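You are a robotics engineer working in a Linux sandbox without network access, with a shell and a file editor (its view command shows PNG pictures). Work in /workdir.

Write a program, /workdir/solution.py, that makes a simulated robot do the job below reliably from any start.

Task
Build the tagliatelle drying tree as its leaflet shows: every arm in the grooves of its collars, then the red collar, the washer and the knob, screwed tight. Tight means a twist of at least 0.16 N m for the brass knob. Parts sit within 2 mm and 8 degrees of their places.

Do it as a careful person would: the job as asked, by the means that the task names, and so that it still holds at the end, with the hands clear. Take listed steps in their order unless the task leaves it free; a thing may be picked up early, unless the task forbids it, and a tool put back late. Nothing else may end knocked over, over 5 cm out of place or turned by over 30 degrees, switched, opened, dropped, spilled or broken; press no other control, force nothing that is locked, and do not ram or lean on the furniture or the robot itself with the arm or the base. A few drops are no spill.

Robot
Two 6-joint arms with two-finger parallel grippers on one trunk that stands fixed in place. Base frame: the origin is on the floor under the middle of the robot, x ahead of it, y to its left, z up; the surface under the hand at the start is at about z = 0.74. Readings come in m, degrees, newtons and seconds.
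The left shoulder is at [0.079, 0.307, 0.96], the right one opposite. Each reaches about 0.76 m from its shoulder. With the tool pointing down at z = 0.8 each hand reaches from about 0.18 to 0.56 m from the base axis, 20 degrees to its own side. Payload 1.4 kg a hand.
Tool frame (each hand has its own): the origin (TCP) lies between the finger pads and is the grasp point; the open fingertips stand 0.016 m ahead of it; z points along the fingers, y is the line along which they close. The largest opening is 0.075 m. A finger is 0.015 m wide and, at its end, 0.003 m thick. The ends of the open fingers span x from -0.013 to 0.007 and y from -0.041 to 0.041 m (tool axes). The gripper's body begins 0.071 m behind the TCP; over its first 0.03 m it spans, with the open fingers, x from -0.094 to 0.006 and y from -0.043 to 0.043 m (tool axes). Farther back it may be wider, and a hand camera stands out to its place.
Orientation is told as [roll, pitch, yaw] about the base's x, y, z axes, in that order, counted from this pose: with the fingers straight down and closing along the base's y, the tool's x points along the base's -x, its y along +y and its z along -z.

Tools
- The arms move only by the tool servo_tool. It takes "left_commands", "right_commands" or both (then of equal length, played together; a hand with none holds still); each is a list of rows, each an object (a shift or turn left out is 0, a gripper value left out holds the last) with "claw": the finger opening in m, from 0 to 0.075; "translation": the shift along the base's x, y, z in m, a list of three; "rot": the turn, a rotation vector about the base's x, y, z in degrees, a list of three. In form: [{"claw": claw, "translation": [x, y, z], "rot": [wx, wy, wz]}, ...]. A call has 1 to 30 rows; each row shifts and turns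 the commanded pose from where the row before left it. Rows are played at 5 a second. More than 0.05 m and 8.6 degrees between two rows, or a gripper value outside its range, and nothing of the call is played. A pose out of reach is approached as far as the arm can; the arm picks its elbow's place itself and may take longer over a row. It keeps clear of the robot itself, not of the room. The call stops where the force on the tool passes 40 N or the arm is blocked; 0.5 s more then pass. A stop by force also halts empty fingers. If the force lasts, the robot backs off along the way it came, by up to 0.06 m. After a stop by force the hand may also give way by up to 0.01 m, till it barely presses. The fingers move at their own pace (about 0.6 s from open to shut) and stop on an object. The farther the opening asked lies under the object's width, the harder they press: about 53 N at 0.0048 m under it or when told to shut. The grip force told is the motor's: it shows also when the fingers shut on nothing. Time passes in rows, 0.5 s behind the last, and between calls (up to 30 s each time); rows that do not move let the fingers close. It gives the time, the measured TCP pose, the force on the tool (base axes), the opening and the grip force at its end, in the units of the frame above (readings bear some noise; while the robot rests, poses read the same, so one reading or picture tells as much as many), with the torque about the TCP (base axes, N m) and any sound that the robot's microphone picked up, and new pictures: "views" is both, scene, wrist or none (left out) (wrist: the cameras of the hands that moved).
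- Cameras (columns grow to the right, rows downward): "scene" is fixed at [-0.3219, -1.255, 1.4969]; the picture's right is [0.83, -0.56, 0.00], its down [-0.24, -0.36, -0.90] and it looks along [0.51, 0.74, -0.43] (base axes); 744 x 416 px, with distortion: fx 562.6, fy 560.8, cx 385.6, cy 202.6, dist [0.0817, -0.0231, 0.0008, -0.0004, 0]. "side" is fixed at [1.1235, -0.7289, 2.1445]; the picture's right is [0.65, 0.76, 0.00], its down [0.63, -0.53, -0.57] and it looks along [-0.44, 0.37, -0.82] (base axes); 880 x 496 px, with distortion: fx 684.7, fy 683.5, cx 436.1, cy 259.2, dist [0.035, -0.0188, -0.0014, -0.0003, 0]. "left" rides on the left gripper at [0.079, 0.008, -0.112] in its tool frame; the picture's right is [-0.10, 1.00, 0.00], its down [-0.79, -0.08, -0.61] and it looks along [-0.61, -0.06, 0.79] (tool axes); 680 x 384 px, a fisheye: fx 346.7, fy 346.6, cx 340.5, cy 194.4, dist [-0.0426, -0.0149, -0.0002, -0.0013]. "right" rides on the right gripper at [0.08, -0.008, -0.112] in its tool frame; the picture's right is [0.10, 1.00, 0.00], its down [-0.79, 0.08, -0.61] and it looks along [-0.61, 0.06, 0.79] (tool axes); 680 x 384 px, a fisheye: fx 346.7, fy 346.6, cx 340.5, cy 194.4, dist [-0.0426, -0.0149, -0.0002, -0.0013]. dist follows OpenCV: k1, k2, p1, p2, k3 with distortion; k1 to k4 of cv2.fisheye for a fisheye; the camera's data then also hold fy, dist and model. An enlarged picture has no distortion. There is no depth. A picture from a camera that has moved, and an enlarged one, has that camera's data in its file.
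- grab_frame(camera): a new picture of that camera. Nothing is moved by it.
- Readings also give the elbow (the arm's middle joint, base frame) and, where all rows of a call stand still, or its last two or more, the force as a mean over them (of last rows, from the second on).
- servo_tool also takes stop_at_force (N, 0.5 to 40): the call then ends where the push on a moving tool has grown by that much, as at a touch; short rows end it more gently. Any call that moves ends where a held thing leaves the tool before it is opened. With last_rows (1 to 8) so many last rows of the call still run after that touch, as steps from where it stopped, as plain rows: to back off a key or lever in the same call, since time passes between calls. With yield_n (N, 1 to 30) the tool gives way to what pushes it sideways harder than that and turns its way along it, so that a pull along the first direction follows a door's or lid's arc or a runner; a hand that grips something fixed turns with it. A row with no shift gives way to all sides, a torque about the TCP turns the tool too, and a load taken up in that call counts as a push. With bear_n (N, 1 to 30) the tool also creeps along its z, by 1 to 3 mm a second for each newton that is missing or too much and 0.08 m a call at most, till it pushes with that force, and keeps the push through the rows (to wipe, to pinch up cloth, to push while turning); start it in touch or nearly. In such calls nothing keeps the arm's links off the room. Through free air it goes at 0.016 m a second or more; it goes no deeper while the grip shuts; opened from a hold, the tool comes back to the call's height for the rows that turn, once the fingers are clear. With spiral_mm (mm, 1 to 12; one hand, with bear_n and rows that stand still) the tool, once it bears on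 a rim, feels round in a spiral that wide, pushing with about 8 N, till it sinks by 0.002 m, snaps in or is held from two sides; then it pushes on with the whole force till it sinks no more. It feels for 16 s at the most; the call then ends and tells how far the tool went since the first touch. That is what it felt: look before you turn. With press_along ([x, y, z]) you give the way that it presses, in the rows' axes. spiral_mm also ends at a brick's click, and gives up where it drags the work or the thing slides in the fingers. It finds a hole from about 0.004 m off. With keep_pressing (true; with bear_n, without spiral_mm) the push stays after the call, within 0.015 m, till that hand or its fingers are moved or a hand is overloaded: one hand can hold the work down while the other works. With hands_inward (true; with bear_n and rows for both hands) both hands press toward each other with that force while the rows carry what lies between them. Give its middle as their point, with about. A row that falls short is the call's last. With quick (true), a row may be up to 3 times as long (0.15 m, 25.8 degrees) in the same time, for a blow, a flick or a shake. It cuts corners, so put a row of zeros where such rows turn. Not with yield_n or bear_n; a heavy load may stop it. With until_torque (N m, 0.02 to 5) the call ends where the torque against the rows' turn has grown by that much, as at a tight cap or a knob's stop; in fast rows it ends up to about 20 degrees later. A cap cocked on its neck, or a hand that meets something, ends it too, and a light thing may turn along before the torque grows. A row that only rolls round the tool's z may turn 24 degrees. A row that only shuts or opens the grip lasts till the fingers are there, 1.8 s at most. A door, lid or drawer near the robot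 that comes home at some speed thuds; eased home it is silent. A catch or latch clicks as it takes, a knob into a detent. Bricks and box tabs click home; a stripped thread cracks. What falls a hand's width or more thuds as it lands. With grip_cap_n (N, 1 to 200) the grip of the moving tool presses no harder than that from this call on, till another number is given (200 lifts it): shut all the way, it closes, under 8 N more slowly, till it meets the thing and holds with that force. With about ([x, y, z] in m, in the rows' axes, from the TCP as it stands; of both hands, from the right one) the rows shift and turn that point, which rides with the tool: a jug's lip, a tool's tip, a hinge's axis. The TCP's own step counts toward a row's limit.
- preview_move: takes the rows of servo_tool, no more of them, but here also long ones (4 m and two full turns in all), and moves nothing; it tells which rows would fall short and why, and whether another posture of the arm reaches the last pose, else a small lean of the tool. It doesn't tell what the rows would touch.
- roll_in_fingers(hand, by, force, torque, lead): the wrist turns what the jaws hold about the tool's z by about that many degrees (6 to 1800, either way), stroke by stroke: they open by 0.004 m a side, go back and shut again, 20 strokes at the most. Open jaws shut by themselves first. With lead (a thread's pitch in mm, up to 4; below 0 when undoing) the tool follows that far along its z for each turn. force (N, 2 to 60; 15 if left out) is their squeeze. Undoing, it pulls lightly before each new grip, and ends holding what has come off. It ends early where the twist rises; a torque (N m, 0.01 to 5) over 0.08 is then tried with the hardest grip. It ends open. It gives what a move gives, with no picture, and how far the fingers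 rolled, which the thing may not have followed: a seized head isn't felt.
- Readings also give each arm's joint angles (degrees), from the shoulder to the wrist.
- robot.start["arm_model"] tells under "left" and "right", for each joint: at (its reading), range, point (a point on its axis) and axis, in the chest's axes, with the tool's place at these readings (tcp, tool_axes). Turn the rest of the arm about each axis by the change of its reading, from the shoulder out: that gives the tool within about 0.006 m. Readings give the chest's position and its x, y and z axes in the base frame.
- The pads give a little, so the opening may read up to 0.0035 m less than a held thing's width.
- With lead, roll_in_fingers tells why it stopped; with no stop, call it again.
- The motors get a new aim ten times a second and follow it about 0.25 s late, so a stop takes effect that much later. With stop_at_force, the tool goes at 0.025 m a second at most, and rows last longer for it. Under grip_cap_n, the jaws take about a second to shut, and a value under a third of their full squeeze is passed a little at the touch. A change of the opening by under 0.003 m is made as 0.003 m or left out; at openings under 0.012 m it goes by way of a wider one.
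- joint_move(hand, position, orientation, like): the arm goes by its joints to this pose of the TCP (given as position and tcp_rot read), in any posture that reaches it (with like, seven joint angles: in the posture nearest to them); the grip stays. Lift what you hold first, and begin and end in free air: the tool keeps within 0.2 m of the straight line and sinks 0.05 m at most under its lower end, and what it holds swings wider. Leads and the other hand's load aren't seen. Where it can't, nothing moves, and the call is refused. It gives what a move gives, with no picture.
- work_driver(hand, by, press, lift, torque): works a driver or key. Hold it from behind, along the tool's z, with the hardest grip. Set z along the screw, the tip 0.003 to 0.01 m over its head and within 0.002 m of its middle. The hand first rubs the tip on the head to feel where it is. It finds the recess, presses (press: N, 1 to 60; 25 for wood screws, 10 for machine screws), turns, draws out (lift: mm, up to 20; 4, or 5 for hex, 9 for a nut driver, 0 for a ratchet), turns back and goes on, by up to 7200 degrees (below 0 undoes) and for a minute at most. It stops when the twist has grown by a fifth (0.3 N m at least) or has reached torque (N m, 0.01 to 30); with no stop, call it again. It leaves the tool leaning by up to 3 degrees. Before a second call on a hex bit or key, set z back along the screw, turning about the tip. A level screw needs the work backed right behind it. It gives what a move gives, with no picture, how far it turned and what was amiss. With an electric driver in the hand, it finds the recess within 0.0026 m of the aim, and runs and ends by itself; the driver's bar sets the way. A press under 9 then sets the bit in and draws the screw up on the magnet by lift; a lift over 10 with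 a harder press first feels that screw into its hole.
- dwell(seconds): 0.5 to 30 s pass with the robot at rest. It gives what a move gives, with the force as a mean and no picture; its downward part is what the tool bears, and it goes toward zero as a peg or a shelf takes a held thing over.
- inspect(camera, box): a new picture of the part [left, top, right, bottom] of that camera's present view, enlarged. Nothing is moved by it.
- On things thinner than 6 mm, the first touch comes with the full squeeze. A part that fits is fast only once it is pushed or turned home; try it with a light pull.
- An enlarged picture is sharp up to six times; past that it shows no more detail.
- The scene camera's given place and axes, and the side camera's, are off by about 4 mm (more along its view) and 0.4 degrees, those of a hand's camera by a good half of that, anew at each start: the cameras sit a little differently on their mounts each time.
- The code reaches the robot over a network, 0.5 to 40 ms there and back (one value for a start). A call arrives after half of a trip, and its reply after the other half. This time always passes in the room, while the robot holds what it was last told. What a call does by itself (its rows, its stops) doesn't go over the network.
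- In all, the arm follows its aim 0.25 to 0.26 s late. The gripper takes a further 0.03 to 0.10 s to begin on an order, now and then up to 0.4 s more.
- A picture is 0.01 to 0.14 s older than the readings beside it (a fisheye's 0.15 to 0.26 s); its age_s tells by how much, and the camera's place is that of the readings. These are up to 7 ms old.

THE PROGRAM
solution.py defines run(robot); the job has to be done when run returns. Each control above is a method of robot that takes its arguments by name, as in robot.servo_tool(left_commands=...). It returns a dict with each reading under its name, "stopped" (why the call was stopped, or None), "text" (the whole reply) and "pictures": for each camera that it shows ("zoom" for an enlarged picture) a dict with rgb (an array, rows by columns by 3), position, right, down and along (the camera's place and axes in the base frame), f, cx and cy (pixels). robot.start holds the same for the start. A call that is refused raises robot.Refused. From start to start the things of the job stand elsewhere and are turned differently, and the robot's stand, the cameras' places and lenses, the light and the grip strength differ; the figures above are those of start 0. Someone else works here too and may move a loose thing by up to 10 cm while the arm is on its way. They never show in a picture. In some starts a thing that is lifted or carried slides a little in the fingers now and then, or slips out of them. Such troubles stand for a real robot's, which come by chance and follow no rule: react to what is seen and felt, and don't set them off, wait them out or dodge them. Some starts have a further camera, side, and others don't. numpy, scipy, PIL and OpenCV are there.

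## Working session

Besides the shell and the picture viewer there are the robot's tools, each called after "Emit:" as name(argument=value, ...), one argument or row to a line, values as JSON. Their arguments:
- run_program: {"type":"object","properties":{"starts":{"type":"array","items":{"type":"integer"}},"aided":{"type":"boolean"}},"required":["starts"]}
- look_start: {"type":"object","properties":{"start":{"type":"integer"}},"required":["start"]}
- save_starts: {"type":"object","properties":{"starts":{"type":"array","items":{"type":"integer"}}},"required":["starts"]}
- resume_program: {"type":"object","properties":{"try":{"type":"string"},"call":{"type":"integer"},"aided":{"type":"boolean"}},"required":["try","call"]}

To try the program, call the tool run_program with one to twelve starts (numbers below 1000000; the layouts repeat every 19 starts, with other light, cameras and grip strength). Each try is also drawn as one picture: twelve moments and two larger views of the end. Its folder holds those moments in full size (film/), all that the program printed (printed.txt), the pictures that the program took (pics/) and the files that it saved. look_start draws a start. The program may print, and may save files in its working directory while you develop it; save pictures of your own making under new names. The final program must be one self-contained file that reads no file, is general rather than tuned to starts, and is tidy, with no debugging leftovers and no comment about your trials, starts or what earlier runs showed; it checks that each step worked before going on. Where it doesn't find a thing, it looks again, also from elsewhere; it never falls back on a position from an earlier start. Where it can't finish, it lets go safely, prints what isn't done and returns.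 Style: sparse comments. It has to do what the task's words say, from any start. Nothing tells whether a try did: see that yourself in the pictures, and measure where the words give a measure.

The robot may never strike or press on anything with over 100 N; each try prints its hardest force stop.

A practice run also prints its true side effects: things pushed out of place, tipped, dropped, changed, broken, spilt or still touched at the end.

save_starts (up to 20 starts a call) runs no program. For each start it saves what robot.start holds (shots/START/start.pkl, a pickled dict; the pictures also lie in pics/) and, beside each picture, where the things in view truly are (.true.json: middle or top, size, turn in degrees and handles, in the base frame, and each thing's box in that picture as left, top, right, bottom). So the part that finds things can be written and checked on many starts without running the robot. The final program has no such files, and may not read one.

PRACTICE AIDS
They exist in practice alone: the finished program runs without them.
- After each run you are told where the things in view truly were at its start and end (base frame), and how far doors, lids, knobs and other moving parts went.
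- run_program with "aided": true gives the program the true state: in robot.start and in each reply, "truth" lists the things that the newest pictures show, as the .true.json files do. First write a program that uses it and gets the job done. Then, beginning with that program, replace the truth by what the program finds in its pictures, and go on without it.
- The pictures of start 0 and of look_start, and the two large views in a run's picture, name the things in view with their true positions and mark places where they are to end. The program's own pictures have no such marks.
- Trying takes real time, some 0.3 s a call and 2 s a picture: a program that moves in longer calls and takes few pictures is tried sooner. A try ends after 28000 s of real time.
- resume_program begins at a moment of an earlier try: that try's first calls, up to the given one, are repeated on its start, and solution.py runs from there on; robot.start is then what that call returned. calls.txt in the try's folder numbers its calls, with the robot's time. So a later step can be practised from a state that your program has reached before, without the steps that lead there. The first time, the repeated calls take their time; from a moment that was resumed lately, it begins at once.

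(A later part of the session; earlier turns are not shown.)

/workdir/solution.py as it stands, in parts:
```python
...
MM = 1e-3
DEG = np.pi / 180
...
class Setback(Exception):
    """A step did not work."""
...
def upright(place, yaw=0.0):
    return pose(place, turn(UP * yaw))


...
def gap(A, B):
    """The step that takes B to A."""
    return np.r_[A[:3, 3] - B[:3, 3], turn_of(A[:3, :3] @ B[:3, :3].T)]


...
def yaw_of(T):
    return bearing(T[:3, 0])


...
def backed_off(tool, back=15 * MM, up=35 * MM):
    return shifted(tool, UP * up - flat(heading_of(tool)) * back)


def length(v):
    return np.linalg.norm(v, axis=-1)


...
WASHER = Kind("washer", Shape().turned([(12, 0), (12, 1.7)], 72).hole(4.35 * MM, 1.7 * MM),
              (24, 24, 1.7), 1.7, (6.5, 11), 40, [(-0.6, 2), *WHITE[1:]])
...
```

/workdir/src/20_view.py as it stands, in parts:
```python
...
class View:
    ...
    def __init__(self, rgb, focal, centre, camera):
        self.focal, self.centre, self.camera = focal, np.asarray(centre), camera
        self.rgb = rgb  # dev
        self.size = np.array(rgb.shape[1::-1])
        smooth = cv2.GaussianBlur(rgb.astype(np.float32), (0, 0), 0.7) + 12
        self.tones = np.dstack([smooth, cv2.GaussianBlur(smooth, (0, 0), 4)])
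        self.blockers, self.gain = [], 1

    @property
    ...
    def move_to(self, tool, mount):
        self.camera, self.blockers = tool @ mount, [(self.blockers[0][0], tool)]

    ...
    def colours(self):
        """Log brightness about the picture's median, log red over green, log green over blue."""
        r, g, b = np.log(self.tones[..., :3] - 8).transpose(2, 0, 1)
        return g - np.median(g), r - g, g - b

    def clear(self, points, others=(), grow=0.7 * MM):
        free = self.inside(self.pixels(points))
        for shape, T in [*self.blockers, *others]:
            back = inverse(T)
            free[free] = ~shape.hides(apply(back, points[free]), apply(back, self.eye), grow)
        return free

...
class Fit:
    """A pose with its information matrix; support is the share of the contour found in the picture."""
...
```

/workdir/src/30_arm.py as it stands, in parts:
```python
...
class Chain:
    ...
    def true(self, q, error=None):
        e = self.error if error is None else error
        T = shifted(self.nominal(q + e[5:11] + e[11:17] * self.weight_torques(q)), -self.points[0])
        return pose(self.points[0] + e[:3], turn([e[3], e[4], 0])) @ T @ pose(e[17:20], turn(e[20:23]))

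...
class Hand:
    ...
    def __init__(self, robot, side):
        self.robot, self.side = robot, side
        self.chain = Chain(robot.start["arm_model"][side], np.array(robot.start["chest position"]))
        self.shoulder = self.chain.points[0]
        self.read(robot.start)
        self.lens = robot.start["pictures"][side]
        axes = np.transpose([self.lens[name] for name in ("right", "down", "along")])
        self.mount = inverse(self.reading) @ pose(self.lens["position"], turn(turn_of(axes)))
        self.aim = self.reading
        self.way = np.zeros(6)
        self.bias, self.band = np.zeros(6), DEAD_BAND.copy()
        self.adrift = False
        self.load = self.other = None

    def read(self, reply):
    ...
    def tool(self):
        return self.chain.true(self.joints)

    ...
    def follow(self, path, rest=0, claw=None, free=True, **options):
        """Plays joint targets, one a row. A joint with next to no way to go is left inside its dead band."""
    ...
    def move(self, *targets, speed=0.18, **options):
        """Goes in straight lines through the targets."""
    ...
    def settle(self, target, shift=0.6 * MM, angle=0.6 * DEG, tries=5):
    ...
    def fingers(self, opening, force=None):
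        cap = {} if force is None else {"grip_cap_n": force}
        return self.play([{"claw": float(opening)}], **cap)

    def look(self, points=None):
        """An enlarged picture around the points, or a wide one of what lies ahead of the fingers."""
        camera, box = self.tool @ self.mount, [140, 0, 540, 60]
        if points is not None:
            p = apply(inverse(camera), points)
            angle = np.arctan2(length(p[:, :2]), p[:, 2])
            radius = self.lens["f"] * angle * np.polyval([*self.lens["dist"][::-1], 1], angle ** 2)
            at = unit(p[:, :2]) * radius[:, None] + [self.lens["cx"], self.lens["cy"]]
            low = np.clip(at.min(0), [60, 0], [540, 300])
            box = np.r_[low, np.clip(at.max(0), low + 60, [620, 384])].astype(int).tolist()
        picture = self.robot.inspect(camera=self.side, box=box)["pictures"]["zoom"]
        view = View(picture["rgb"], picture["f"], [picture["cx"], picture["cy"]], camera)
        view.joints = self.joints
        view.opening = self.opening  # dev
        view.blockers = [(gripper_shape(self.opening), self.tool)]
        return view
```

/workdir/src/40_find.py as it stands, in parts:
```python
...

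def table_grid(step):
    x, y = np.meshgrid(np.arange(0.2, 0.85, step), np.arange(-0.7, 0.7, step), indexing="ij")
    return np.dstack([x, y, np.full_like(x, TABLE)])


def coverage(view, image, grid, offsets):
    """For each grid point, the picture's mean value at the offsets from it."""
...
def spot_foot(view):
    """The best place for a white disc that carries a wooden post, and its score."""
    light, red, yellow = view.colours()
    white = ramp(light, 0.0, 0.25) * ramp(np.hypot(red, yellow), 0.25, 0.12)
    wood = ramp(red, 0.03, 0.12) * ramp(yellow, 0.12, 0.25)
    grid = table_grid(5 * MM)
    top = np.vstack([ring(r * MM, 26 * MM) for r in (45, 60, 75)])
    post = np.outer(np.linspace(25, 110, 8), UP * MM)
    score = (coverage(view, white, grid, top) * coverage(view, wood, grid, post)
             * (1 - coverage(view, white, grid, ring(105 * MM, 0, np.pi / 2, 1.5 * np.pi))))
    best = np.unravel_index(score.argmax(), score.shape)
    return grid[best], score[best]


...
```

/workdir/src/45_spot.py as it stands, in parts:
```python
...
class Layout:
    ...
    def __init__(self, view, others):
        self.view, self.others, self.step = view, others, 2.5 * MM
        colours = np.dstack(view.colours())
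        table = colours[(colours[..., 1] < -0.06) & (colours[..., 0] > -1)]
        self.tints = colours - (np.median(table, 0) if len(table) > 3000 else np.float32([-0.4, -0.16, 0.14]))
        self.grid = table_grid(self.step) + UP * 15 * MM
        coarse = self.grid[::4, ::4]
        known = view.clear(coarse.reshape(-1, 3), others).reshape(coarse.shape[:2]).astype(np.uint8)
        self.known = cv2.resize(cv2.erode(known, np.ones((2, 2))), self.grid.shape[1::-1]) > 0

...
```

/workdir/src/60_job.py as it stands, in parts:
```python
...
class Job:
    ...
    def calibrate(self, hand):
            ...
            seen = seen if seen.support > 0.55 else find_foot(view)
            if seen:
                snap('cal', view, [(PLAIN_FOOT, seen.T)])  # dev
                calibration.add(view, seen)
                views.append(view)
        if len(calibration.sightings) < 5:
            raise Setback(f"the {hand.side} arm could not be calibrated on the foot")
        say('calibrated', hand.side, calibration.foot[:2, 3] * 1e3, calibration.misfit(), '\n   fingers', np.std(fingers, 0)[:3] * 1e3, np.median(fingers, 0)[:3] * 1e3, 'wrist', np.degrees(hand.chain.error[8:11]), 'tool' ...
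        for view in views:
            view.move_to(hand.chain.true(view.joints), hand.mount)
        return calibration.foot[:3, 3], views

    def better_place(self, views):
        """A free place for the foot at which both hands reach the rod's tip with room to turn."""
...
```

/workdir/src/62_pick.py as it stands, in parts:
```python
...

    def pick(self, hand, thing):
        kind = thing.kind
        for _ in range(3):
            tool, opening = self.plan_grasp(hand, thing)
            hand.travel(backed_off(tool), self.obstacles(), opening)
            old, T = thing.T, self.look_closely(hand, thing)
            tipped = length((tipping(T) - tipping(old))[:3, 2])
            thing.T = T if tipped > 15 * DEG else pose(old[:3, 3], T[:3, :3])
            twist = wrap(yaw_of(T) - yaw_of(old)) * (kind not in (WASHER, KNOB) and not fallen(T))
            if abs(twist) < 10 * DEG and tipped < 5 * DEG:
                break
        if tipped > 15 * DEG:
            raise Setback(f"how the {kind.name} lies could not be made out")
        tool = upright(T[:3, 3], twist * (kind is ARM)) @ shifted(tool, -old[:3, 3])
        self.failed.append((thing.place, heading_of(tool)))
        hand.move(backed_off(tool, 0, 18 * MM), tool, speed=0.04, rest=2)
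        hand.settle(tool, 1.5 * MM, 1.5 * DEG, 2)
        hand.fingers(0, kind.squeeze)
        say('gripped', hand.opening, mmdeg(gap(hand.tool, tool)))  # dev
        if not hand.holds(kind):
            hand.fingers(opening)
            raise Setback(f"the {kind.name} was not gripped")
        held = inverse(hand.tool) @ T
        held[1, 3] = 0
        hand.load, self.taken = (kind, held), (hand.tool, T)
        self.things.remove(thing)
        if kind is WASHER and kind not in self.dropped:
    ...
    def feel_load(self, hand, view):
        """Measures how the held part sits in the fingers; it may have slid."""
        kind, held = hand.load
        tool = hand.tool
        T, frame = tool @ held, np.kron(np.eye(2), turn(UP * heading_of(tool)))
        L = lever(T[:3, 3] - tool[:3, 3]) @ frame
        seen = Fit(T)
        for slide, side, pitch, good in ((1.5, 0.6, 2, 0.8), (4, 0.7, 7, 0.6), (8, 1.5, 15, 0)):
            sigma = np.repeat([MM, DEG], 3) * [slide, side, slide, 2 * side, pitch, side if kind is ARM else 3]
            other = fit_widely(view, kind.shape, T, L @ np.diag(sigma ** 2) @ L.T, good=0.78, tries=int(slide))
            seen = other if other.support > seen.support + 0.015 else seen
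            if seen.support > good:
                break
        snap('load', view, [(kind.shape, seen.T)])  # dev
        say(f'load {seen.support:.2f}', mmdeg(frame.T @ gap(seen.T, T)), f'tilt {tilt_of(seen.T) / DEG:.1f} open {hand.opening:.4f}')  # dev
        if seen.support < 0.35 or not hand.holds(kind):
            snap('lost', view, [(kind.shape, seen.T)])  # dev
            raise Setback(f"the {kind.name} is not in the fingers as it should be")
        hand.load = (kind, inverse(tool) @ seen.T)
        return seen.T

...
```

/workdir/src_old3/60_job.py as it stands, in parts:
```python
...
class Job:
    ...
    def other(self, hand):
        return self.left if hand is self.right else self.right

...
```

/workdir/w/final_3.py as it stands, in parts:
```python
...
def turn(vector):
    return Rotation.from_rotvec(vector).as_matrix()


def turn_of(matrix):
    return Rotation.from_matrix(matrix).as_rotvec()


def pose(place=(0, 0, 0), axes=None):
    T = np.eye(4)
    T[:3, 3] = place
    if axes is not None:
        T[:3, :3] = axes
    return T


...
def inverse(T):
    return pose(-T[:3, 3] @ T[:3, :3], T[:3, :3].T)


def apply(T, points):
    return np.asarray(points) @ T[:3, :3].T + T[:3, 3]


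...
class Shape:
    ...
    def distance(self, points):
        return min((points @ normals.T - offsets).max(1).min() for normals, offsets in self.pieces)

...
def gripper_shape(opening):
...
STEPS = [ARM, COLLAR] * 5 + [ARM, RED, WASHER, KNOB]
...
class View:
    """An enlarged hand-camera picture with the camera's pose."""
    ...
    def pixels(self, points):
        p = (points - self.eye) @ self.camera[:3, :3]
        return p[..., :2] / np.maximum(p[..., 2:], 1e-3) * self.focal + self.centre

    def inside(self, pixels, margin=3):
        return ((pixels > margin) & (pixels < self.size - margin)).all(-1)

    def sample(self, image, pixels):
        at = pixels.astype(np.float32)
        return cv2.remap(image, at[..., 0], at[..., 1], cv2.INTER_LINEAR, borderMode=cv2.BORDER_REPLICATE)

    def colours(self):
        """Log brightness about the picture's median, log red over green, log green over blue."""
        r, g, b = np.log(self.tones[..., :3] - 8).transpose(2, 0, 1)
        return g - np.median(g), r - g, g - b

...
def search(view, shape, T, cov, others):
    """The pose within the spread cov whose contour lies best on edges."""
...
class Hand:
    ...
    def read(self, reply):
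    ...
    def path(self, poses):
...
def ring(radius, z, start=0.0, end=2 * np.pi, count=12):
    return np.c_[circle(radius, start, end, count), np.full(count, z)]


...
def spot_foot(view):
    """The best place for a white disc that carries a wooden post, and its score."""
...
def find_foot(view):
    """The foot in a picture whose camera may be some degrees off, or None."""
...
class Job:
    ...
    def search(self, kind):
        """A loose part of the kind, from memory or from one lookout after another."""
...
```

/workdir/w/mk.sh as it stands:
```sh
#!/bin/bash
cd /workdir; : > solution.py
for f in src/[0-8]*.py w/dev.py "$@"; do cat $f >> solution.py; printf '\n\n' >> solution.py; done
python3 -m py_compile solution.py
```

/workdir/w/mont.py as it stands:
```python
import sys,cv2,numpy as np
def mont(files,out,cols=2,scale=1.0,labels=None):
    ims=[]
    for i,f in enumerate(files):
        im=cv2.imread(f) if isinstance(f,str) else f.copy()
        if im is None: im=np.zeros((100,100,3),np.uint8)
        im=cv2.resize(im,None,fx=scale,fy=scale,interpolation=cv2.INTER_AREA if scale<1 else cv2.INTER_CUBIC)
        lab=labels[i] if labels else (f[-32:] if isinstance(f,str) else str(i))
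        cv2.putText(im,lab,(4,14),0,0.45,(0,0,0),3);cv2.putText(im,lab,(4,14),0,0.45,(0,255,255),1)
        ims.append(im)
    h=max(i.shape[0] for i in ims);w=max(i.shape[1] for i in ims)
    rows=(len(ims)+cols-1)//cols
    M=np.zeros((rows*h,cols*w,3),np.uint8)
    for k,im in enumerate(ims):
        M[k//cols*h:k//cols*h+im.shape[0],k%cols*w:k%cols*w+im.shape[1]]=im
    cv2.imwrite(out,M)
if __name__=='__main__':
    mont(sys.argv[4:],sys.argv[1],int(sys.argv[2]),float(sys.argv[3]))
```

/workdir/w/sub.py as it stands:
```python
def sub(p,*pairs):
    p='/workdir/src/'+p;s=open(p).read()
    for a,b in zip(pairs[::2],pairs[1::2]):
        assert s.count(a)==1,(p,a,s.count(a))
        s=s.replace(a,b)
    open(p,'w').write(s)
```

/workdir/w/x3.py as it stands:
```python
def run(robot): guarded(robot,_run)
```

```bash
cd /workdir && cat > w/t50.py <<'E'
import glob,json,sys,re,pickle,numpy as np,cv2
sys.path.insert(0,'w')
import final_3 as S
from multiprocessing import Pool
def load(f):
    j=json.load(open(f));rgb=cv2.imread(f[:-4]+'png')[:,:,::-1]
    return S.View(rgb,j['f'],[j['cx'],j['cy']],S.pose(j['position'],S.turn(S.turn_of(np.transpose([j['right'],j['down'],j['along']])))))
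def one(d):
    out={}
    for f in sorted(glob.glob(d+'/pics/*_zoom.json'))[:24]:
        j=json.load(open(f));side='L' if j['right'][0]>0.15 and j['position'][1]>0.1 else 'R' if j['right'][0]<-0.15 and j['position'][1]<-0.1 else None
        side='L' if j['position'][1]>0.12 else 'R' if j['position'][1]<-0.12 else None
        if side is None or side in out: continue
        v=load(f);place,score=S.spot_foot(v)
        seen=S.find_foot(v)
        if not seen: continue
        c=np.dstack(v.colours())
        def med(P):
            P=S.apply(seen.T,P);at=v.pixels(P);ok=v.inside(at)
            return v.sample(c,at[None])[0][ok]
        w=np.median(med(np.vstack([S.ring(r*S.MM,26*S.MM,count=40) for r in(45,60,75)])),0)
        t=med(np.vstack([S.ring(r*S.MM,0,np.pi*.6,np.pi*1.4,40) for r in(100,110,120,130)]))
        t=np.median(t[t[:,1]<=np.median(t[:,1])],0)
        p=np.median(med(np.outer(np.linspace(40,100,20),S.UP*S.MM)),0)
        out[side]=(f,score,w,t,p)
    return d,out
if __name__=='__main__':
    ds={}
    for d in sorted(glob.glob('runs/0[2-5]*_start*')):
        if glob.glob(d+'/pics/003_zoom.json'): ds[d.split('start')[1]]=d
    R=dict(Pool(2).map(one,list(ds.values())))
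    pickle.dump(R,open('w/casts.pkl','wb'))
E
time python3 w/t50.py; python3 - <<'E'
import pickle,numpy as np
np.set_printoptions(precision=3,suppress=True,linewidth=200)
R=pickle.load(open('/workdir/w/casts.pkl','rb'))
rows=[(d,s,*o[s][1:]) for d,o in R.items() for s in o]
print(len(R),len(rows))
P=[0,2,10,50,90,98,100]
print('score',np.percentile([r[2] for r in rows],P))
for name,i in(('white',3),('table',4),('post',5)):
    A=np.array([r[i] for r in rows]);print(name);print(np.nanpercentile(A,P,axis=0).T)
for name,i in(('table-white',4),('post-white',5)):
    A=np.array([r[i]-r[3] for r in rows]);print(name);print(np.nanpercentile(A,P,axis=0).T)
for r in sorted(rows,key=lambda r:-r[4][1])[:10]: print(r[0],r[1],round(r[2],2),r[3],r[4])
for r in sorted(rows,key=lambda r:r[2])[:8]: print(r[0],r[1],round(r[2],2),r[3],r[4],r[5])
E
```

```text
95 189
score [0.441 0.524 0.657 0.813 0.901 0.916 0.917]
white
[[ 0.555  0.581  0.629  0.731  0.824  0.854  0.891]
 [-0.074 -0.027 -0.001  0.027  0.07   0.092  0.124]
 [-0.037 -0.029 -0.014  0.022  0.062  0.072  0.093]]
table
[[-0.069 -0.06  -0.027  0.102  0.22   0.258  0.324]
 [-0.27  -0.228 -0.207 -0.162 -0.11  -0.069 -0.056]
 [ 0.068  0.081  0.098  0.149  0.193  0.206  0.223]]
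post
[[-0.535 -0.217 -0.138 -0.018  0.112  0.177  0.209]
 [ 0.147  0.176  0.211  0.253  0.302  0.341  0.362]
 [ 0.145  0.294  0.343  0.401  0.47   0.487  0.513]]
table-white
[[-0.716 -0.698 -0.677 -0.634 -0.579 -0.562 -0.537]
 [-0.225 -0.212 -0.203 -0.19  -0.176 -0.146 -0.103]
 [ 0.073  0.103  0.112  0.125  0.136  0.14   0.148]]
post-white
[[-1.323 -0.942 -0.826 -0.735 -0.652 -0.608 -0.543]
 [ 0.101  0.182  0.207  0.225  0.244  0.261  0.319]
 [ 0.079  0.297  0.35   0.379  0.419  0.435  0.454]]
runs/045_start119 L 0.6 [0.797 0.124 0.091] [ 0.161 -0.056  0.219]
runs/049_start164 L 0.49 [0.821 0.042 0.049] [ 0.257 -0.061  0.164]
runs/045_start126 R 0.77 [0.649 0.122 0.069] [-0.058 -0.066  0.206]
runs/043_start101 L 0.71 [0.801 0.108 0.067] [ 0.123 -0.066  0.192]
runs/053_start211 R 0.72 [0.703 0.098 0.043] [ 0.086 -0.07   0.176]
runs/050_start146 L 0.74 [0.787 0.061 0.057] [ 0.227 -0.087  0.185]
runs/052_start216 L 0.76 [0.662 0.081 0.064] [ 0.079 -0.089  0.2  ]
runs/041_start39 L 0.52 [0.788 0.077 0.093] [ 0.211 -0.093  0.223]
runs/049_start158 L 0.75 [0.831 0.09  0.059] [ 0.152 -0.094  0.194]
runs/033_start16 R 0.81 [0.728 0.077 0.066] [ 0.101 -0.094  0.203]
runs/045_start115 L 0.44 [0.81  0.053 0.006] [ 0.186 -0.137  0.133] [-0.216  0.267  0.324]
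runs/049_start164 L 0.49 [0.821 0.042 0.049] [ 0.257 -0.061  0.164] [0.024 0.36  0.421]
runs/052_start210 L 0.52 [0.727 0.075 0.065] [ 0.104 -0.106  0.192] [-0.53   0.19   0.145]
runs/041_start39 L 0.52 [0.788 0.077 0.093] [ 0.211 -0.093  0.223] [-0.535  0.178  0.18 ]
runs/049_start161 L 0.52 [ 0.75   0.012 -0.036] [ 0.186 -0.172  0.068] [-0.116  0.255  0.33 ]
runs/034_start20 L 0.52 [ 0.829 -0.016 -0.023] [ 0.22  -0.209  0.089] [-0.451  0.155  0.198]
runs/052_start218 L 0.56 [ 0.798  0.008 -0.018] [ 0.219 -0.185  0.085] [-0.048  0.236  0.351]
runs/020_start31 L 0.57 [0.751 0.051 0.014] [ 0.155 -0.132  0.133] [0.041 0.287 0.388]
real	0m56.089s
user	1m44.105s
sys	0m1.247s
```

```bash
cd /workdir/runs/053_start211/dbg && python3 ../../../w/mont.py /workdir/w/m.png 3 0.62 0540_load.jpg 0543_load.jpg 0546_load.jpg 0541_side.jpg 0544_side.jpg 0547_side.jpg; cd ..; python3 - <<'E'
import pickle,numpy as np
L=pickle.load(open('log.pkl','rb'))
for n,a,k,r in L:
    if 538<=n<=551:
        t=[(x['centre'],x['tilt']) for x in r.get('truth') or [] if 'washer' in x['name']]
        print(n,a,len(k.get('right_commands',[])),r.get('right_position'),r.get('right_tcp_rot'),r.get('right_opening'),r.get('right_joint angles'),t)
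E
```

```text
538 servo_tool 0 [0.5992, -0.0347, 1.0308] [-0.1, -50.8, 26.7] 0.0229 [26.1, 42.4, 0.0, 47.2, 39.6, 89.6, -0.4] [([0.597, -0.031, 1.031], 0)]
539 servo_tool 9 [0.5965, -0.0353, 1.031] [0.4, -52.9, 26.6] 0.0229 [26.0, 38.6, 0.0, 54.9, 33.5, 89.1, -0.4] [([0.595, -0.031, 1.031], 2)]
540 inspect 0 None None None None [([0.595, -0.031, 1.031], 2)]
541 inspect 0 None None None None [([0.595, -0.031, 1.031], 2)]
542 servo_tool 18 [0.5961, -0.0348, 1.029] [0.7, -52.7, 26.7] 0.0229 [26.0, 38.7, 0.0, 55.1, 33.5, 88.8, -0.4] [([0.594, -0.03, 1.03], 2)]
543 inspect 0 None None None None [([0.594, -0.03, 1.03], 2)]
544 inspect 0 None None None None [([0.594, -0.03, 1.03], 2)]
545 servo_tool 8 [0.5976, -0.0351, 1.0099] [0.7, -50.7, 26.6] 0.0229 [25.9, 40.6, 0.0, 55.1, 33.7, 88.8, -0.4] [([0.595, -0.029, 1.011], 0)]
546 inspect 0 None None None None [([0.595, -0.029, 1.011], 0)]
547 inspect 0 None None None None [([0.595, -0.029, 1.011], 0)]
548 servo_tool 0 [0.5975, -0.0347, 1.0085] [0.7, -50.5, 26.6] 0.0229 [26.0, 40.7, 0.0, 55.1, 33.7, 88.8, -0.4] [([0.595, -0.029, 1.009], 1)]
549 servo_tool 5 [0.5967, -0.0374, 1.0237] [1.5, -63.6, 25.9] 0.0229 [25.6, 29.6, 0.0, 78.6, 8.2, 88.2, -0.1] [([0.594, -0.031, 1.027], 12)]
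550 servo_tool 2 [0.5967, -0.0371, 1.0236] [1.4, -63.5, 26.0] 0.0229 [25.6, 29.6, 0.0, 78.6, 8.3, 88.3, -0.2] [([0.594, -0.031, 1.027], 12)]
551 servo_tool 1 [0.5967, -0.0369, 1.0236] [1.4, -63.5, 26.0] 0.0439 [25.7, 29.6, 0.0, 78.6, 8.3, 88.3, -0.2] [([0.511, -0.091, 0.755], 109)]
```

View /workdir/w/m.png

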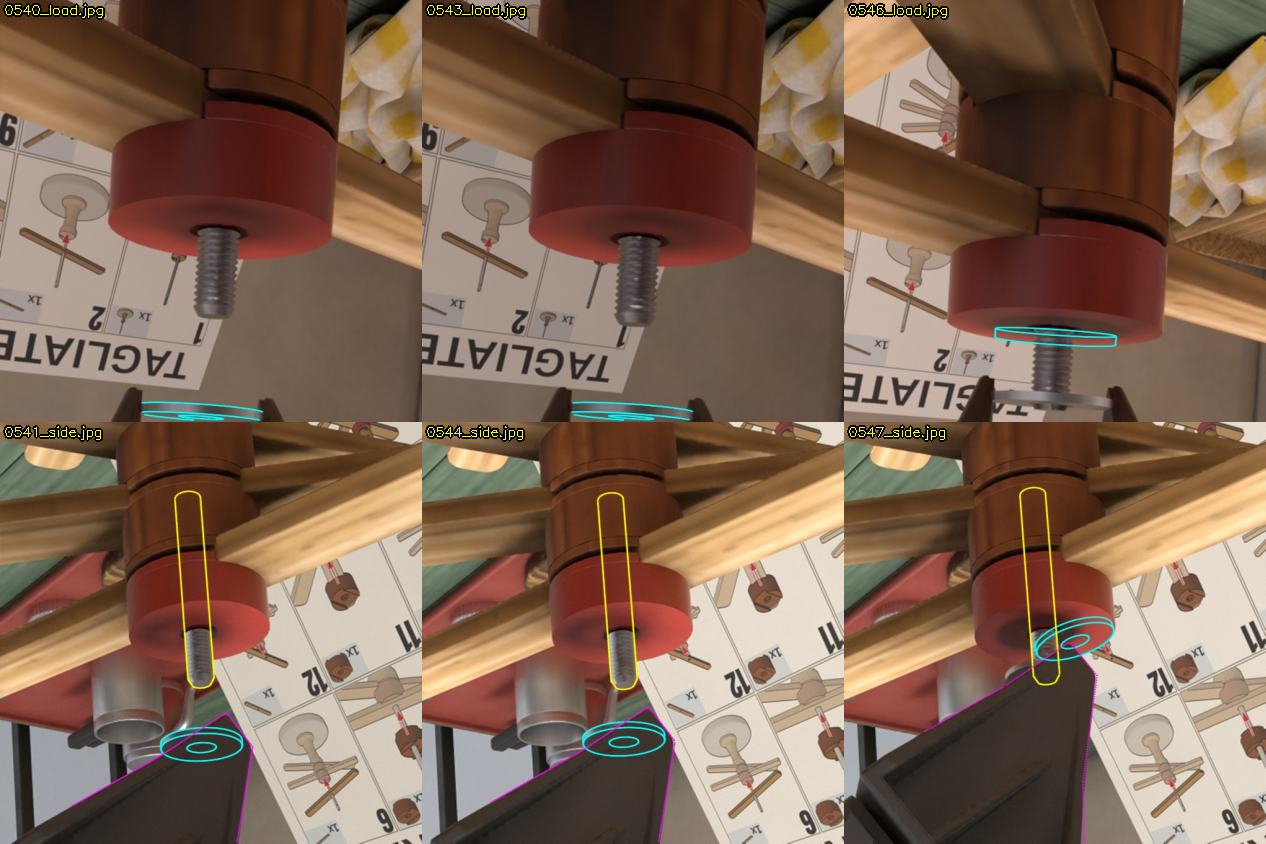

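```bash
cd /workdir && cat w/sub.py && grep -n "settle(\|colours()" src/*.py && cat > w/t51.py <<'E'
import glob,sys,pickle,numpy as np
sys.path.insert(0,'w')
import final_3 as S
from multiprocessing import Pool
def one(f):
    v=pickle.load(open(f,'rb'))
    if not v['tree'] or v['tree'].get('yaws') is None or len(v['tree']['yaws'])>13: return None
    kind=S.STEPS[len(v['tree']['yaws'])]
    return f,kind.name,S.gripper_shape(round(v['opening'],3)).distance(S.apply(S.inverse(v['tool'])@v['poses'][0],kind.cloud))*1e3
if __name__=='__main__':
    R=[r for r in Pool(2).map(one,sorted(glob.glob('runs/0[3-5]*/views/*_load.pkl')),50) if r]
    for k in {r[1] for r in R}: print(k,sum(r[1]==k for r in R),np.percentile([r[2] for r in R if r[1]==k],[0,50,99,99.9,100]).round(2))
    for r in sorted(R,key=lambda r:-r[2])[:8]: print(r)
E
python3 w/t51.py; python3 - <<'E'
import glob,re,numpy as np
np.set_printoptions(precision=1,suppress=True,linewidth=200)
v=[]
for f in sorted(glob.glob('runs/0[3-5]*/log.txt')):
    L=open(f).read().split('\n')
    for i,l in enumerate(L):
        m=re.search(r's gripped ([\d.]+) \[(.*)\]',l)
        if m:
            nxt=[x for x in L[i:i+4] if 'checkpoint picked' in x or 'SETBACK' in x]
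            if nxt and 'picked12' in nxt[0]:
                x=np.array(m[2].split(),float);v.append((-(0.56*x[0]-0.83*x[2]),f[5:18],x[:3]))
v.sort(key=lambda a:-a[0]);print(len(v),np.percentile([a[0] for a in v],[0,10,50,90,100]));[print(a) for a in v[:8]]
E
```

```text
def sub(p,*pairs):
    p='/workdir/src/'+p;s=open(p).read()
    for a,b in zip(pairs[::2],pairs[1::2]):
        assert s.count(a)==1,(p,a,s.count(a))
        s=s.replace(a,b)
    open(p,'w').write(s)
src/30_arm.py:241:    def settle(self, target, shift=0.6 * MM, angle=0.6 * DEG, tries=5):
src/40_find.py:27:    light, red, yellow = view.colours()
src/45_spot.py:45:        colours = np.dstack(view.colours())
src/60_job.py:138:            _, red, _ = view.colours()
src/62_pick.py:148:        hand.settle(tool, 1.5 * MM, 1.5 * DEG, 2)
src/66_knob.py:88:                hand.settle(T, MM, 2 * DEG, 2)
src/66_knob.py:103:        hand.settle(poses[-1], 2.2 * MM, 2 * DEG, 4)
collar 1932 [-2.97 -0.43 -0.29 -0.26 -0.25]
knob 370 [-0.66 -0.41  0.16  0.17  0.18]
arm 2517 [-1.27 -0.45 -0.36 -0.32 -0.18]
washer 376 [-1.58 -0.55  1.57  5.02  7.02]
red collar 349 [-1.09 -0.47 -0.28 -0.22 -0.22]
('runs/053_start211/views/0546_load.pkl', 'washer', np.float64(7.0179618306951035))
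('runs/041_start29/views/0605_load.pkl', 'washer', np.float64(1.690759463748668))
('runs/041_start29/views/0602_load.pkl', 'washer', np.float64(1.6520103791171705))
('runs/041_start29/views/0608_load.pkl', 'washer', np.float64(1.6256972290096192))
('runs/041_start42/views/0629_load.pkl', 'washer', np.float64(1.5477435377923983))
('runs/041_start29/views/0599_load.pkl', 'washer', np.float64(1.4689530239641522))
('runs/041_start41/views/0694_load.pkl', 'washer', np.float64(1.4160963823770176))
('runs/041_start42/views/0620_load.pkl', 'washer', np.float64(1.3661146834193747))
65 [-2.  -1.1 -0.3  0.6  0.9]
(np.float64(0.8775000000000002), '041_start42/l', array([-2.6, -0.7, -0.7]))
(np.float64(0.8055), '035_start81/l', array([-0.1, -0.2,  0.9]))
(np.float64(0.7998), '035_start50/l', array([0.4, 0.7, 1.2]))
(np.float64(0.7785999999999998), '047_start138/', array([1.1, 0.3, 1.7]))
(np.float64(0.6548), '045_start126/', array([-1.9, -0.7, -0.5]))
(np.float64(0.6495), '050_start165/', array([-0.7,  1.1,  0.3]))
(np.float64(0.6099999999999999), '047_start132/', array([ 0.6, -0.6,  1.2]))
(np.float64(0.5287000000000001), '034_start19/l', array([-1.7,  0.4, -0.5]))
```

```bash
cd /workdir && cp -r src src_old10 && python3 - <<'E'
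import sys;sys.path.insert(0,'w')
from sub import sub
sub('20_view.py',
'''        self.blockers, self.gain = [], 1
''','''        self.blockers, self.gain, self.cast = [], 1, np.zeros(2)
''',
'''        """Log brightness about the picture's median, log red over green, log green over blue."""
        r, g, b = np.log(self.tones[..., :3] - 8).transpose(2, 0, 1)
        return g - np.median(g), r - g, g - b
''','''        """Log brightness about the picture's median; log red over green and green over blue, less the cast."""
        r, g, b = np.log(self.tones[..., :3] - 8).transpose(2, 0, 1)
        return g - np.median(g), r - g - self.cast[0], g - b - self.cast[1]

    def casts(self, points):
        """The colour casts at those points of a white thing that show."""
        r, g, b = np.log(self.sample(self.tones, self.pixels(points[None]))[0, :, :3] - 8).T
        return np.c_[r - g, g - b][self.clear(points)]
''')
sub('30_arm.py',
'''        self.adrift = False
        self.load = self.other = None
''','''        self.cast, self.adrift = np.zeros(2), False
        self.load = self.other = None
''',
'''    def settle(self, target, shift=0.6 * MM, angle=0.6 * DEG, tries=5):
        goal = self.path([target])
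        for _ in range(tries):
            miss = gap(target, self.tool)
            if length(miss[:3] * [1, 1, 0.5]) < shift and length(miss[3:]) < angle:
                return True
            self.follow(goal, rest=2)
        return False
''','''    def settle(self, target, shift, angle, tries):
        goal = self.path([target])
        for _ in range(tries):
            miss = gap(target, self.tool)
            if length(miss[:3] * [1, 1, 0.5]) < shift and length(miss[3:]) < angle:
                break
            self.follow(goal, rest=2)
''',
'''        view.joints = self.joints
''','''        view.joints, view.cast = self.joints, self.cast
''')
sub('40_find.py',
'''def table_grid(step):''','''def marble_top():
    return np.vstack([ring(radius * MM, 26 * MM) for radius in (45, 60, 75)])


def table_grid(step):''',
'''    top = np.vstack([ring(r * MM, 26 * MM) for r in (45, 60, 75)])
''','',
'coverage(view, white, grid, top)','coverage(view, white, grid, marble_top())')
sub('45_spot.py',
'(colours[..., 1] < -0.06)','(colours[..., 1] < -0.09)',
'np.float32([-0.4, -0.16, 0.14])','np.float32([-0.4, -0.19, 0.12])')
sub('60_job.py',
'''        for view in views:
            view.move_to(hand.chain.true(view.joints), hand.mount)
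''','''        for view in views:
            view.move_to(hand.chain.true(view.joints), hand.mount)
        hand.cast = np.median(np.vstack([view.casts(apply(calibration.foot, marble_top())) for view in views]), 0)
        say('cast', hand.cast * 100)  # dev
''',
'''            _, red, _ = view.colours()
            at = view.pixels(grid)
            free |= (view.sample(red, at) < -0.09) & view.inside(at)
''','''            view.cast, at = self.right.cast, view.pixels(grid)
            free |= (view.sample(view.colours()[1], at) < -0.115) & view.inside(at)
''')
sub('62_pick.py',
'''        hand.move(backed_off(tool, 0, 18 * MM), tool, speed=0.04, rest=2)
        hand.settle(tool, 1.5 * MM, 1.5 * DEG, 2)
        hand.fingers(0, kind.squeeze)
''','''        self.close_in(hand, kind, tool)
        hand.fingers(0, kind.squeeze)
''',
'''    def pick(self, hand, thing):
''','''    def close_in(self, hand, kind, tool):
        """Lowers the open fingers round a part; anew if they come to rest off their place or not deep enough."""
        allowed = 1.5 * MM if kind is WASHER and kind not in self.dropped else 5 * MM
        for _ in range(4):
            hand.move(backed_off(tool, 0, 18 * MM), tool, speed=0.04, rest=2)
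            hand.settle(tool, 1.5 * MM, 1.5 * DEG, 2)
            miss = gap(tool, hand.tool)[:3]
            say('close in', miss * 1e3, round(miss @ tool[:3, 2] * 1e3, 1), hand.force)  # dev
            if miss @ tool[:3, 2] < allowed and length(miss) < allowed + 3 * MM:
                return
        raise Setback(f"the fingers did not get round the {kind.name}")

    def pick(self, hand, thing):
''',
'''        seen = Fit(T)
''','''        seen, fingers = Fit(T), gripper_shape(hand.opening)
''',
'''            seen = other if other.support > seen.support + 0.015 else seen
''','''            pinched = fingers.distance(apply(inverse(tool) @ other.T, kind.cloud)) < 3 * MM
            seen = other if pinched and other.support > seen.support + 0.015 else seen
''')
E
python3 w/final.py v && cp solution.py w/cand.py && cat > w/t52.py <<'E'
import glob,sys,pickle,numpy as np,cv2,types
sys.path.insert(0,'w')
import cand as S
from multiprocessing import Pool
def load(f,gain=(1,1,1)):
    v=pickle.load(open(f,'rb'));rgb=np.clip(cv2.imdecode(v['jpg'],1)*np.array(gain),0,255).astype(np.uint8)
    view=S.View(rgb,v['focal'],v['centre'],v['camera']);view.blockers=[(S.gripper_shape(v['opening']),v['tool'])]
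    return view,v
def one(d):
    log=open(d+'/log.txt').read().split('\n')
    n=[int(l.split()[0]) for l in log if 'calibrated right' in l]
    if not n: return None
    fs=[f for f in sorted(glob.glob(d+'/views/*_cal.pkl')) if int(f.split('/')[-1][:4])<=n[0]]
    out=[]
    for gain in((1,1,1),(1.05,.95,.9),(.9,1,1.05)):
        views=[];last=None
        for f in fs:
            view,v=load(f,gain)
            if last is None: last=S.pose([*load(fs[-1])[1]['poses'][0][:2,3],S.TABLE])
            T=v['poses'][0];yaw=S.yaw_of(T);fix=last@S.upright([0,0,0],yaw)@S.inverse(T)
            view.camera=fix@view.camera;view.blockers=[(view.blockers[0][0],fix@view.blockers[0][1])];views.append(view)
        cast=np.median(np.vstack([v.casts(S.apply(last,S.marble_top())) for v in views]),0)
        R=types.SimpleNamespace(shoulder=np.array([.079,-.307,.96]),cast=cast);L=types.SimpleNamespace(shoulder=np.array([.079,.307,.96]))
        job=types.SimpleNamespace(right=R,left=L,tree=types.SimpleNamespace(place=last[:3,3]))
        out.append(S.Job.better_place(job,views)[:2])
    return d,last[:2,3].round(3),cast.round(2),np.round(out,3).tolist(),[l for l in log if 'foot to' in l][0].split('to')[1].split('from')[0]
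if __name__=='__main__':
    ds={}
    for d in sorted(glob.glob('runs/0[3-5]*_start*')):
        if glob.glob(d+'/views/0005_cal.pkl') and int(d[5:8])>=35: ds[d.split('start')[1]]=d
    R=[r for r in Pool(2).map(one,list(ds.values())) if r]
    for r in sorted(R,key=lambda r:int(r[0].split('start')[1])%19): print(int(r[0].split('start')[1])%19,r[0][5:],r[1],r[3],r[4])
E
python3 w/t52.py; cp w/final_2.py solution.py
```

```text
undefined []
unused ['_', '__init__']
2120 lines; 0 over 120
0 045_start114 [ 0.505 -0.123] [[0.465, -0.11], [0.465, -0.11], [0.465, -0.11]]  [ 0.46 -0.11  0.74] 
0 047_start133 [ 0.504 -0.122] [[0.465, -0.11], [0.465, -0.11], [0.465, -0.11]]  [ 0.46 -0.1   0.74] 
0 051_start171 [ 0.505 -0.123] [[0.465, -0.11], [0.465, -0.11], [0.465, -0.11]]  [ 0.46 -0.11  0.74] 
1 041_start39 [ 0.474 -0.086] [[0.475, -0.085], [0.475, -0.085], [0.475, -0.085]]  [ 0.48 -0.08  0.74] 
1 045_start115 [ 0.473 -0.086] [[0.475, -0.085], [0.475, -0.085], [0.475, -0.085]]  [ 0.48 -0.08  0.74] 
1 047_start134 [ 0.473 -0.086] [[0.475, -0.085], [0.475, -0.085], [0.475, -0.085]]  [ 0.48 -0.08  0.74] 
2 035_start40 [ 0.598 -0.033] [[0.53, -0.04], [0.53, -0.04], [0.53, -0.04]]  [ 0.52 -0.04  0.74] 
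2 045_start116 [ 0.599 -0.032] [[0.53, -0.04], [0.53, -0.04], [0.53, -0.04]]  [ 0.52 -0.04  0.74] 
2 047_start135 [ 0.599 -0.032] [[0.53, -0.04], [0.53, -0.04], [0.53, -0.04]]  [ 0.52 -0.04  0.74] 
2 053_start211 [ 0.598 -0.032] [[0.53, -0.04], [0.53, -0.04], [0.53, -0.04]]  [ 0.6  -0.03  0.74] 
3 041_start41 [ 0.564 -0.114] [[0.46, -0.115], [0.46, -0.115], [0.46, -0.115]]  [ 0.45 -0.11  0.74] 
3 045_start117 [ 0.565 -0.115] [[0.46, -0.115], [0.46, -0.115], [0.46, -0.115]]  [ 0.45 -0.11  0.74] 
3 047_start136 [ 0.564 -0.114] [[0.46, -0.115], [0.46, -0.115], [0.46, -0.115]]  [ 0.53 -0.1   0.74] 
4 041_start42 [ 0.514 -0.003] [[0.515, -0.005], [0.515, -0.005], [0.515, -0.005]]  [ 0.5  -0.01  0.74] 
4 045_start118 [ 0.514 -0.004] [[0.515, -0.005], [0.515, -0.005], [0.515, -0.005]]  [ 0.5  -0.01  0.74] 
4 047_start137 [ 0.514 -0.003] [[0.515, -0.005], [0.515, -0.005], [0.515, -0.005]]  [ 0.5  -0.01  0.74] 
4 051_start175 [ 0.514 -0.003] [[0.515, -0.005], [0.515, -0.005], [0.515, -0.005]]  [ 0.5  -0.01  0.74] 
5 035_start81 [0.584 0.02 ] [[0.505, 0.0], [0.505, 0.0], [0.505, 0.0]]  [ 0.5  -0.    0.74] 
5 045_start119 [0.583 0.018] [[0.505, 0.0], [0.505, 0.0], [0.505, 0.0]]  [ 0.5  -0.    0.74] 
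5 047_start138 [0.584 0.02 ] [[0.505, 0.0], [0.505, 0.0], [0.505, 0.0]]  [ 0.5  -0.    0.74] 
6 047_start139 [0.606 0.063] [[0.485, 0.025], [0.485, 0.025], [0.485, 0.025]]  [0.47 0.03 0.74] 
7 035_start26 [ 0.507 -0.078] [[0.505, -0.08], [0.505, -0.08], [0.505, -0.08]]  [ 0.51 -0.08  0.74] 
7 047_start140 [ 0.508 -0.078] [[0.51, -0.08], [0.51, -0.08], [0.51, -0.08]]  [ 0.51 -0.08  0.74] 
8 035_start27 [ 0.467 -0.029] [[0.465, -0.03], [0.465, -0.03], [0.465, -0.03]]  [ 0.47 -0.03  0.74] 
8 047_start141 [ 0.467 -0.028] [[0.465, -0.03], [0.465, -0.03], [0.465, -0.03]]  [ 0.47 -0.03  0.74] 
9 035_start28 [ 0.496 -0.074] [[0.495, -0.075], [0.495, -0.075], [0.495, -0.075]]  [ 0.5  -0.07  0.74] 
10 041_start29 [ 0.483 -0.014] [[0.485, -0.015], [0.485, -0.015], [0.485, -0.015]]  [ 0.49 -0.01  0.74] 
10 051_start181 [ 0.483 -0.014] [[0.485, -0.015], [0.485, -0.015], [0.485, -0.015]]  [ 0.49 -0.01  0.74] 
10 053_start219 [ 0.483 -0.014] [[0.485, -0.015], [0.485, -0.015], [0.485, -0.015]]  [ 0.49 -0.01  0.74] 
11 035_start30 [ 0.599 -0.046] [[0.53, -0.04], [0.53, -0.04], [0.53, -0.04]]  [ 0.52 -0.04  0.74] 
12 035_start50 [ 0.491 -0.088] [[0.49, -0.09], [0.49, -0.09], [0.49, -0.09]]  [ 0.49 -0.09  0.74] 
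12 045_start107 [ 0.49  -0.089] [[0.49, -0.09], [0.49, -0.09], [0.49, -0.09]]  [ 0.49 -0.09  0.74] 
12 045_start126 [ 0.491 -0.088] [[0.49, -0.09], [0.49, -0.09], [0.49, -0.09]]  [ 0.49 -0.09  0.74] 
13 041_start32 [ 0.55  -0.023] [[0.525, -0.03], [0.525, -0.03], [0.525, -0.03]]  [ 0.52 -0.04  0.74] 
13 050_start146 [ 0.55  -0.023] [[0.525, -0.03], [0.525, -0.03], [0.525, -0.03]]  [ 0.52 -0.04  0.74] 
13 050_start165 [ 0.549 -0.024] [[0.525, -0.03], [0.525, -0.03], [0.525, -0.03]]  [ 0.52 -0.04  0.74] 
13 051_start184 [ 0.55  -0.023] [[0.525, -0.03], [0.525, -0.03], [0.525, -0.03]]  [ 0.52 -0.04  0.74] 
13 051_start203 [ 0.55  -0.023] [[0.525, -0.03], [0.525, -0.03], [0.525, -0.03]]  [ 0.52 -0.04  0.74] 
14 051_start166 [0.515 0.041] [[0.49, 0.02], [0.49, 0.02], [0.49, 0.02]]  [0.48 0.02 0.74] 
15 035_start34 [0.558 0.082] [[0.485, 0.025], [0.485, 0.025], [0.485, 0.025]]  [0.48 0.02 0.74] 
15 045_start110 [0.558 0.082] [[0.485, 0.025], [0.485, 0.025], [0.485, 0.025]]  [0.48 0.02 0.74] 
15 051_start167 [0.558 0.082] [[0.485, 0.025], [0.485, 0.025], [0.485, 0.025]]  [0.48 0.02 0.74] 
16 041_start35 [ 0.509 -0.018] [[0.51, -0.02], [0.51, -0.02], [0.51, -0.02]]  [ 0.51 -0.02  0.74] 
16 045_start111 [ 0.508 -0.018] [[0.51, -0.02], [0.51, -0.02], [0.51, -0.02]]  [ 0.51 -0.02  0.74] 
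16 047_start130 [ 0.509 -0.018] [[0.51, -0.02], [0.51, -0.02], [0.51, -0.02]]  [ 0.51 -0.02  0.74] 
17 035_start74 [0.482 0.002] [[0.48, 0.0], [0.48, 0.0], [0.48, 0.0]]  [0.49 0.   0.74] 
17 045_start112 [0.483 0.002] [[0.485, 0.0], [0.485, 0.0], [0.485, 0.0]]  [0.49 0.   0.74] 
17 047_start131 [0.483 0.001] [[0.485, 0.0], [0.485, 0.0], [0.485, 0.0]]  [0.49 0.   0.74] 
18 035_start37 [ 0.55  -0.046] [[0.525, -0.045], [0.525, -0.045], [0.525, -0.045]]  [ 0.52 -0.04  0.74] 
18 045_start113 [ 0.55  -0.046] [[0.525, -0.045], [0.525, -0.045], [0.525, -0.045]]  [ 0.52 -0.04  0.74] 
18 047_start132 [ 0.55  -0.045] [[0.525, -0.045], [0.525, -0.045], [0.525, -0.045]]  [ 0.52 -0.04  0.74] 
18 051_start170 [ 0.55  -0.046] [[0.525, -0.045], [0.525, -0.045], [0.525, -0.045]]  [ 0.52 -0.04  0.74] 
```

```bash
cd /workdir && bash w/mk.sh w/x3.py && wc -l solution.py
```

```text
2252 solution.py
```

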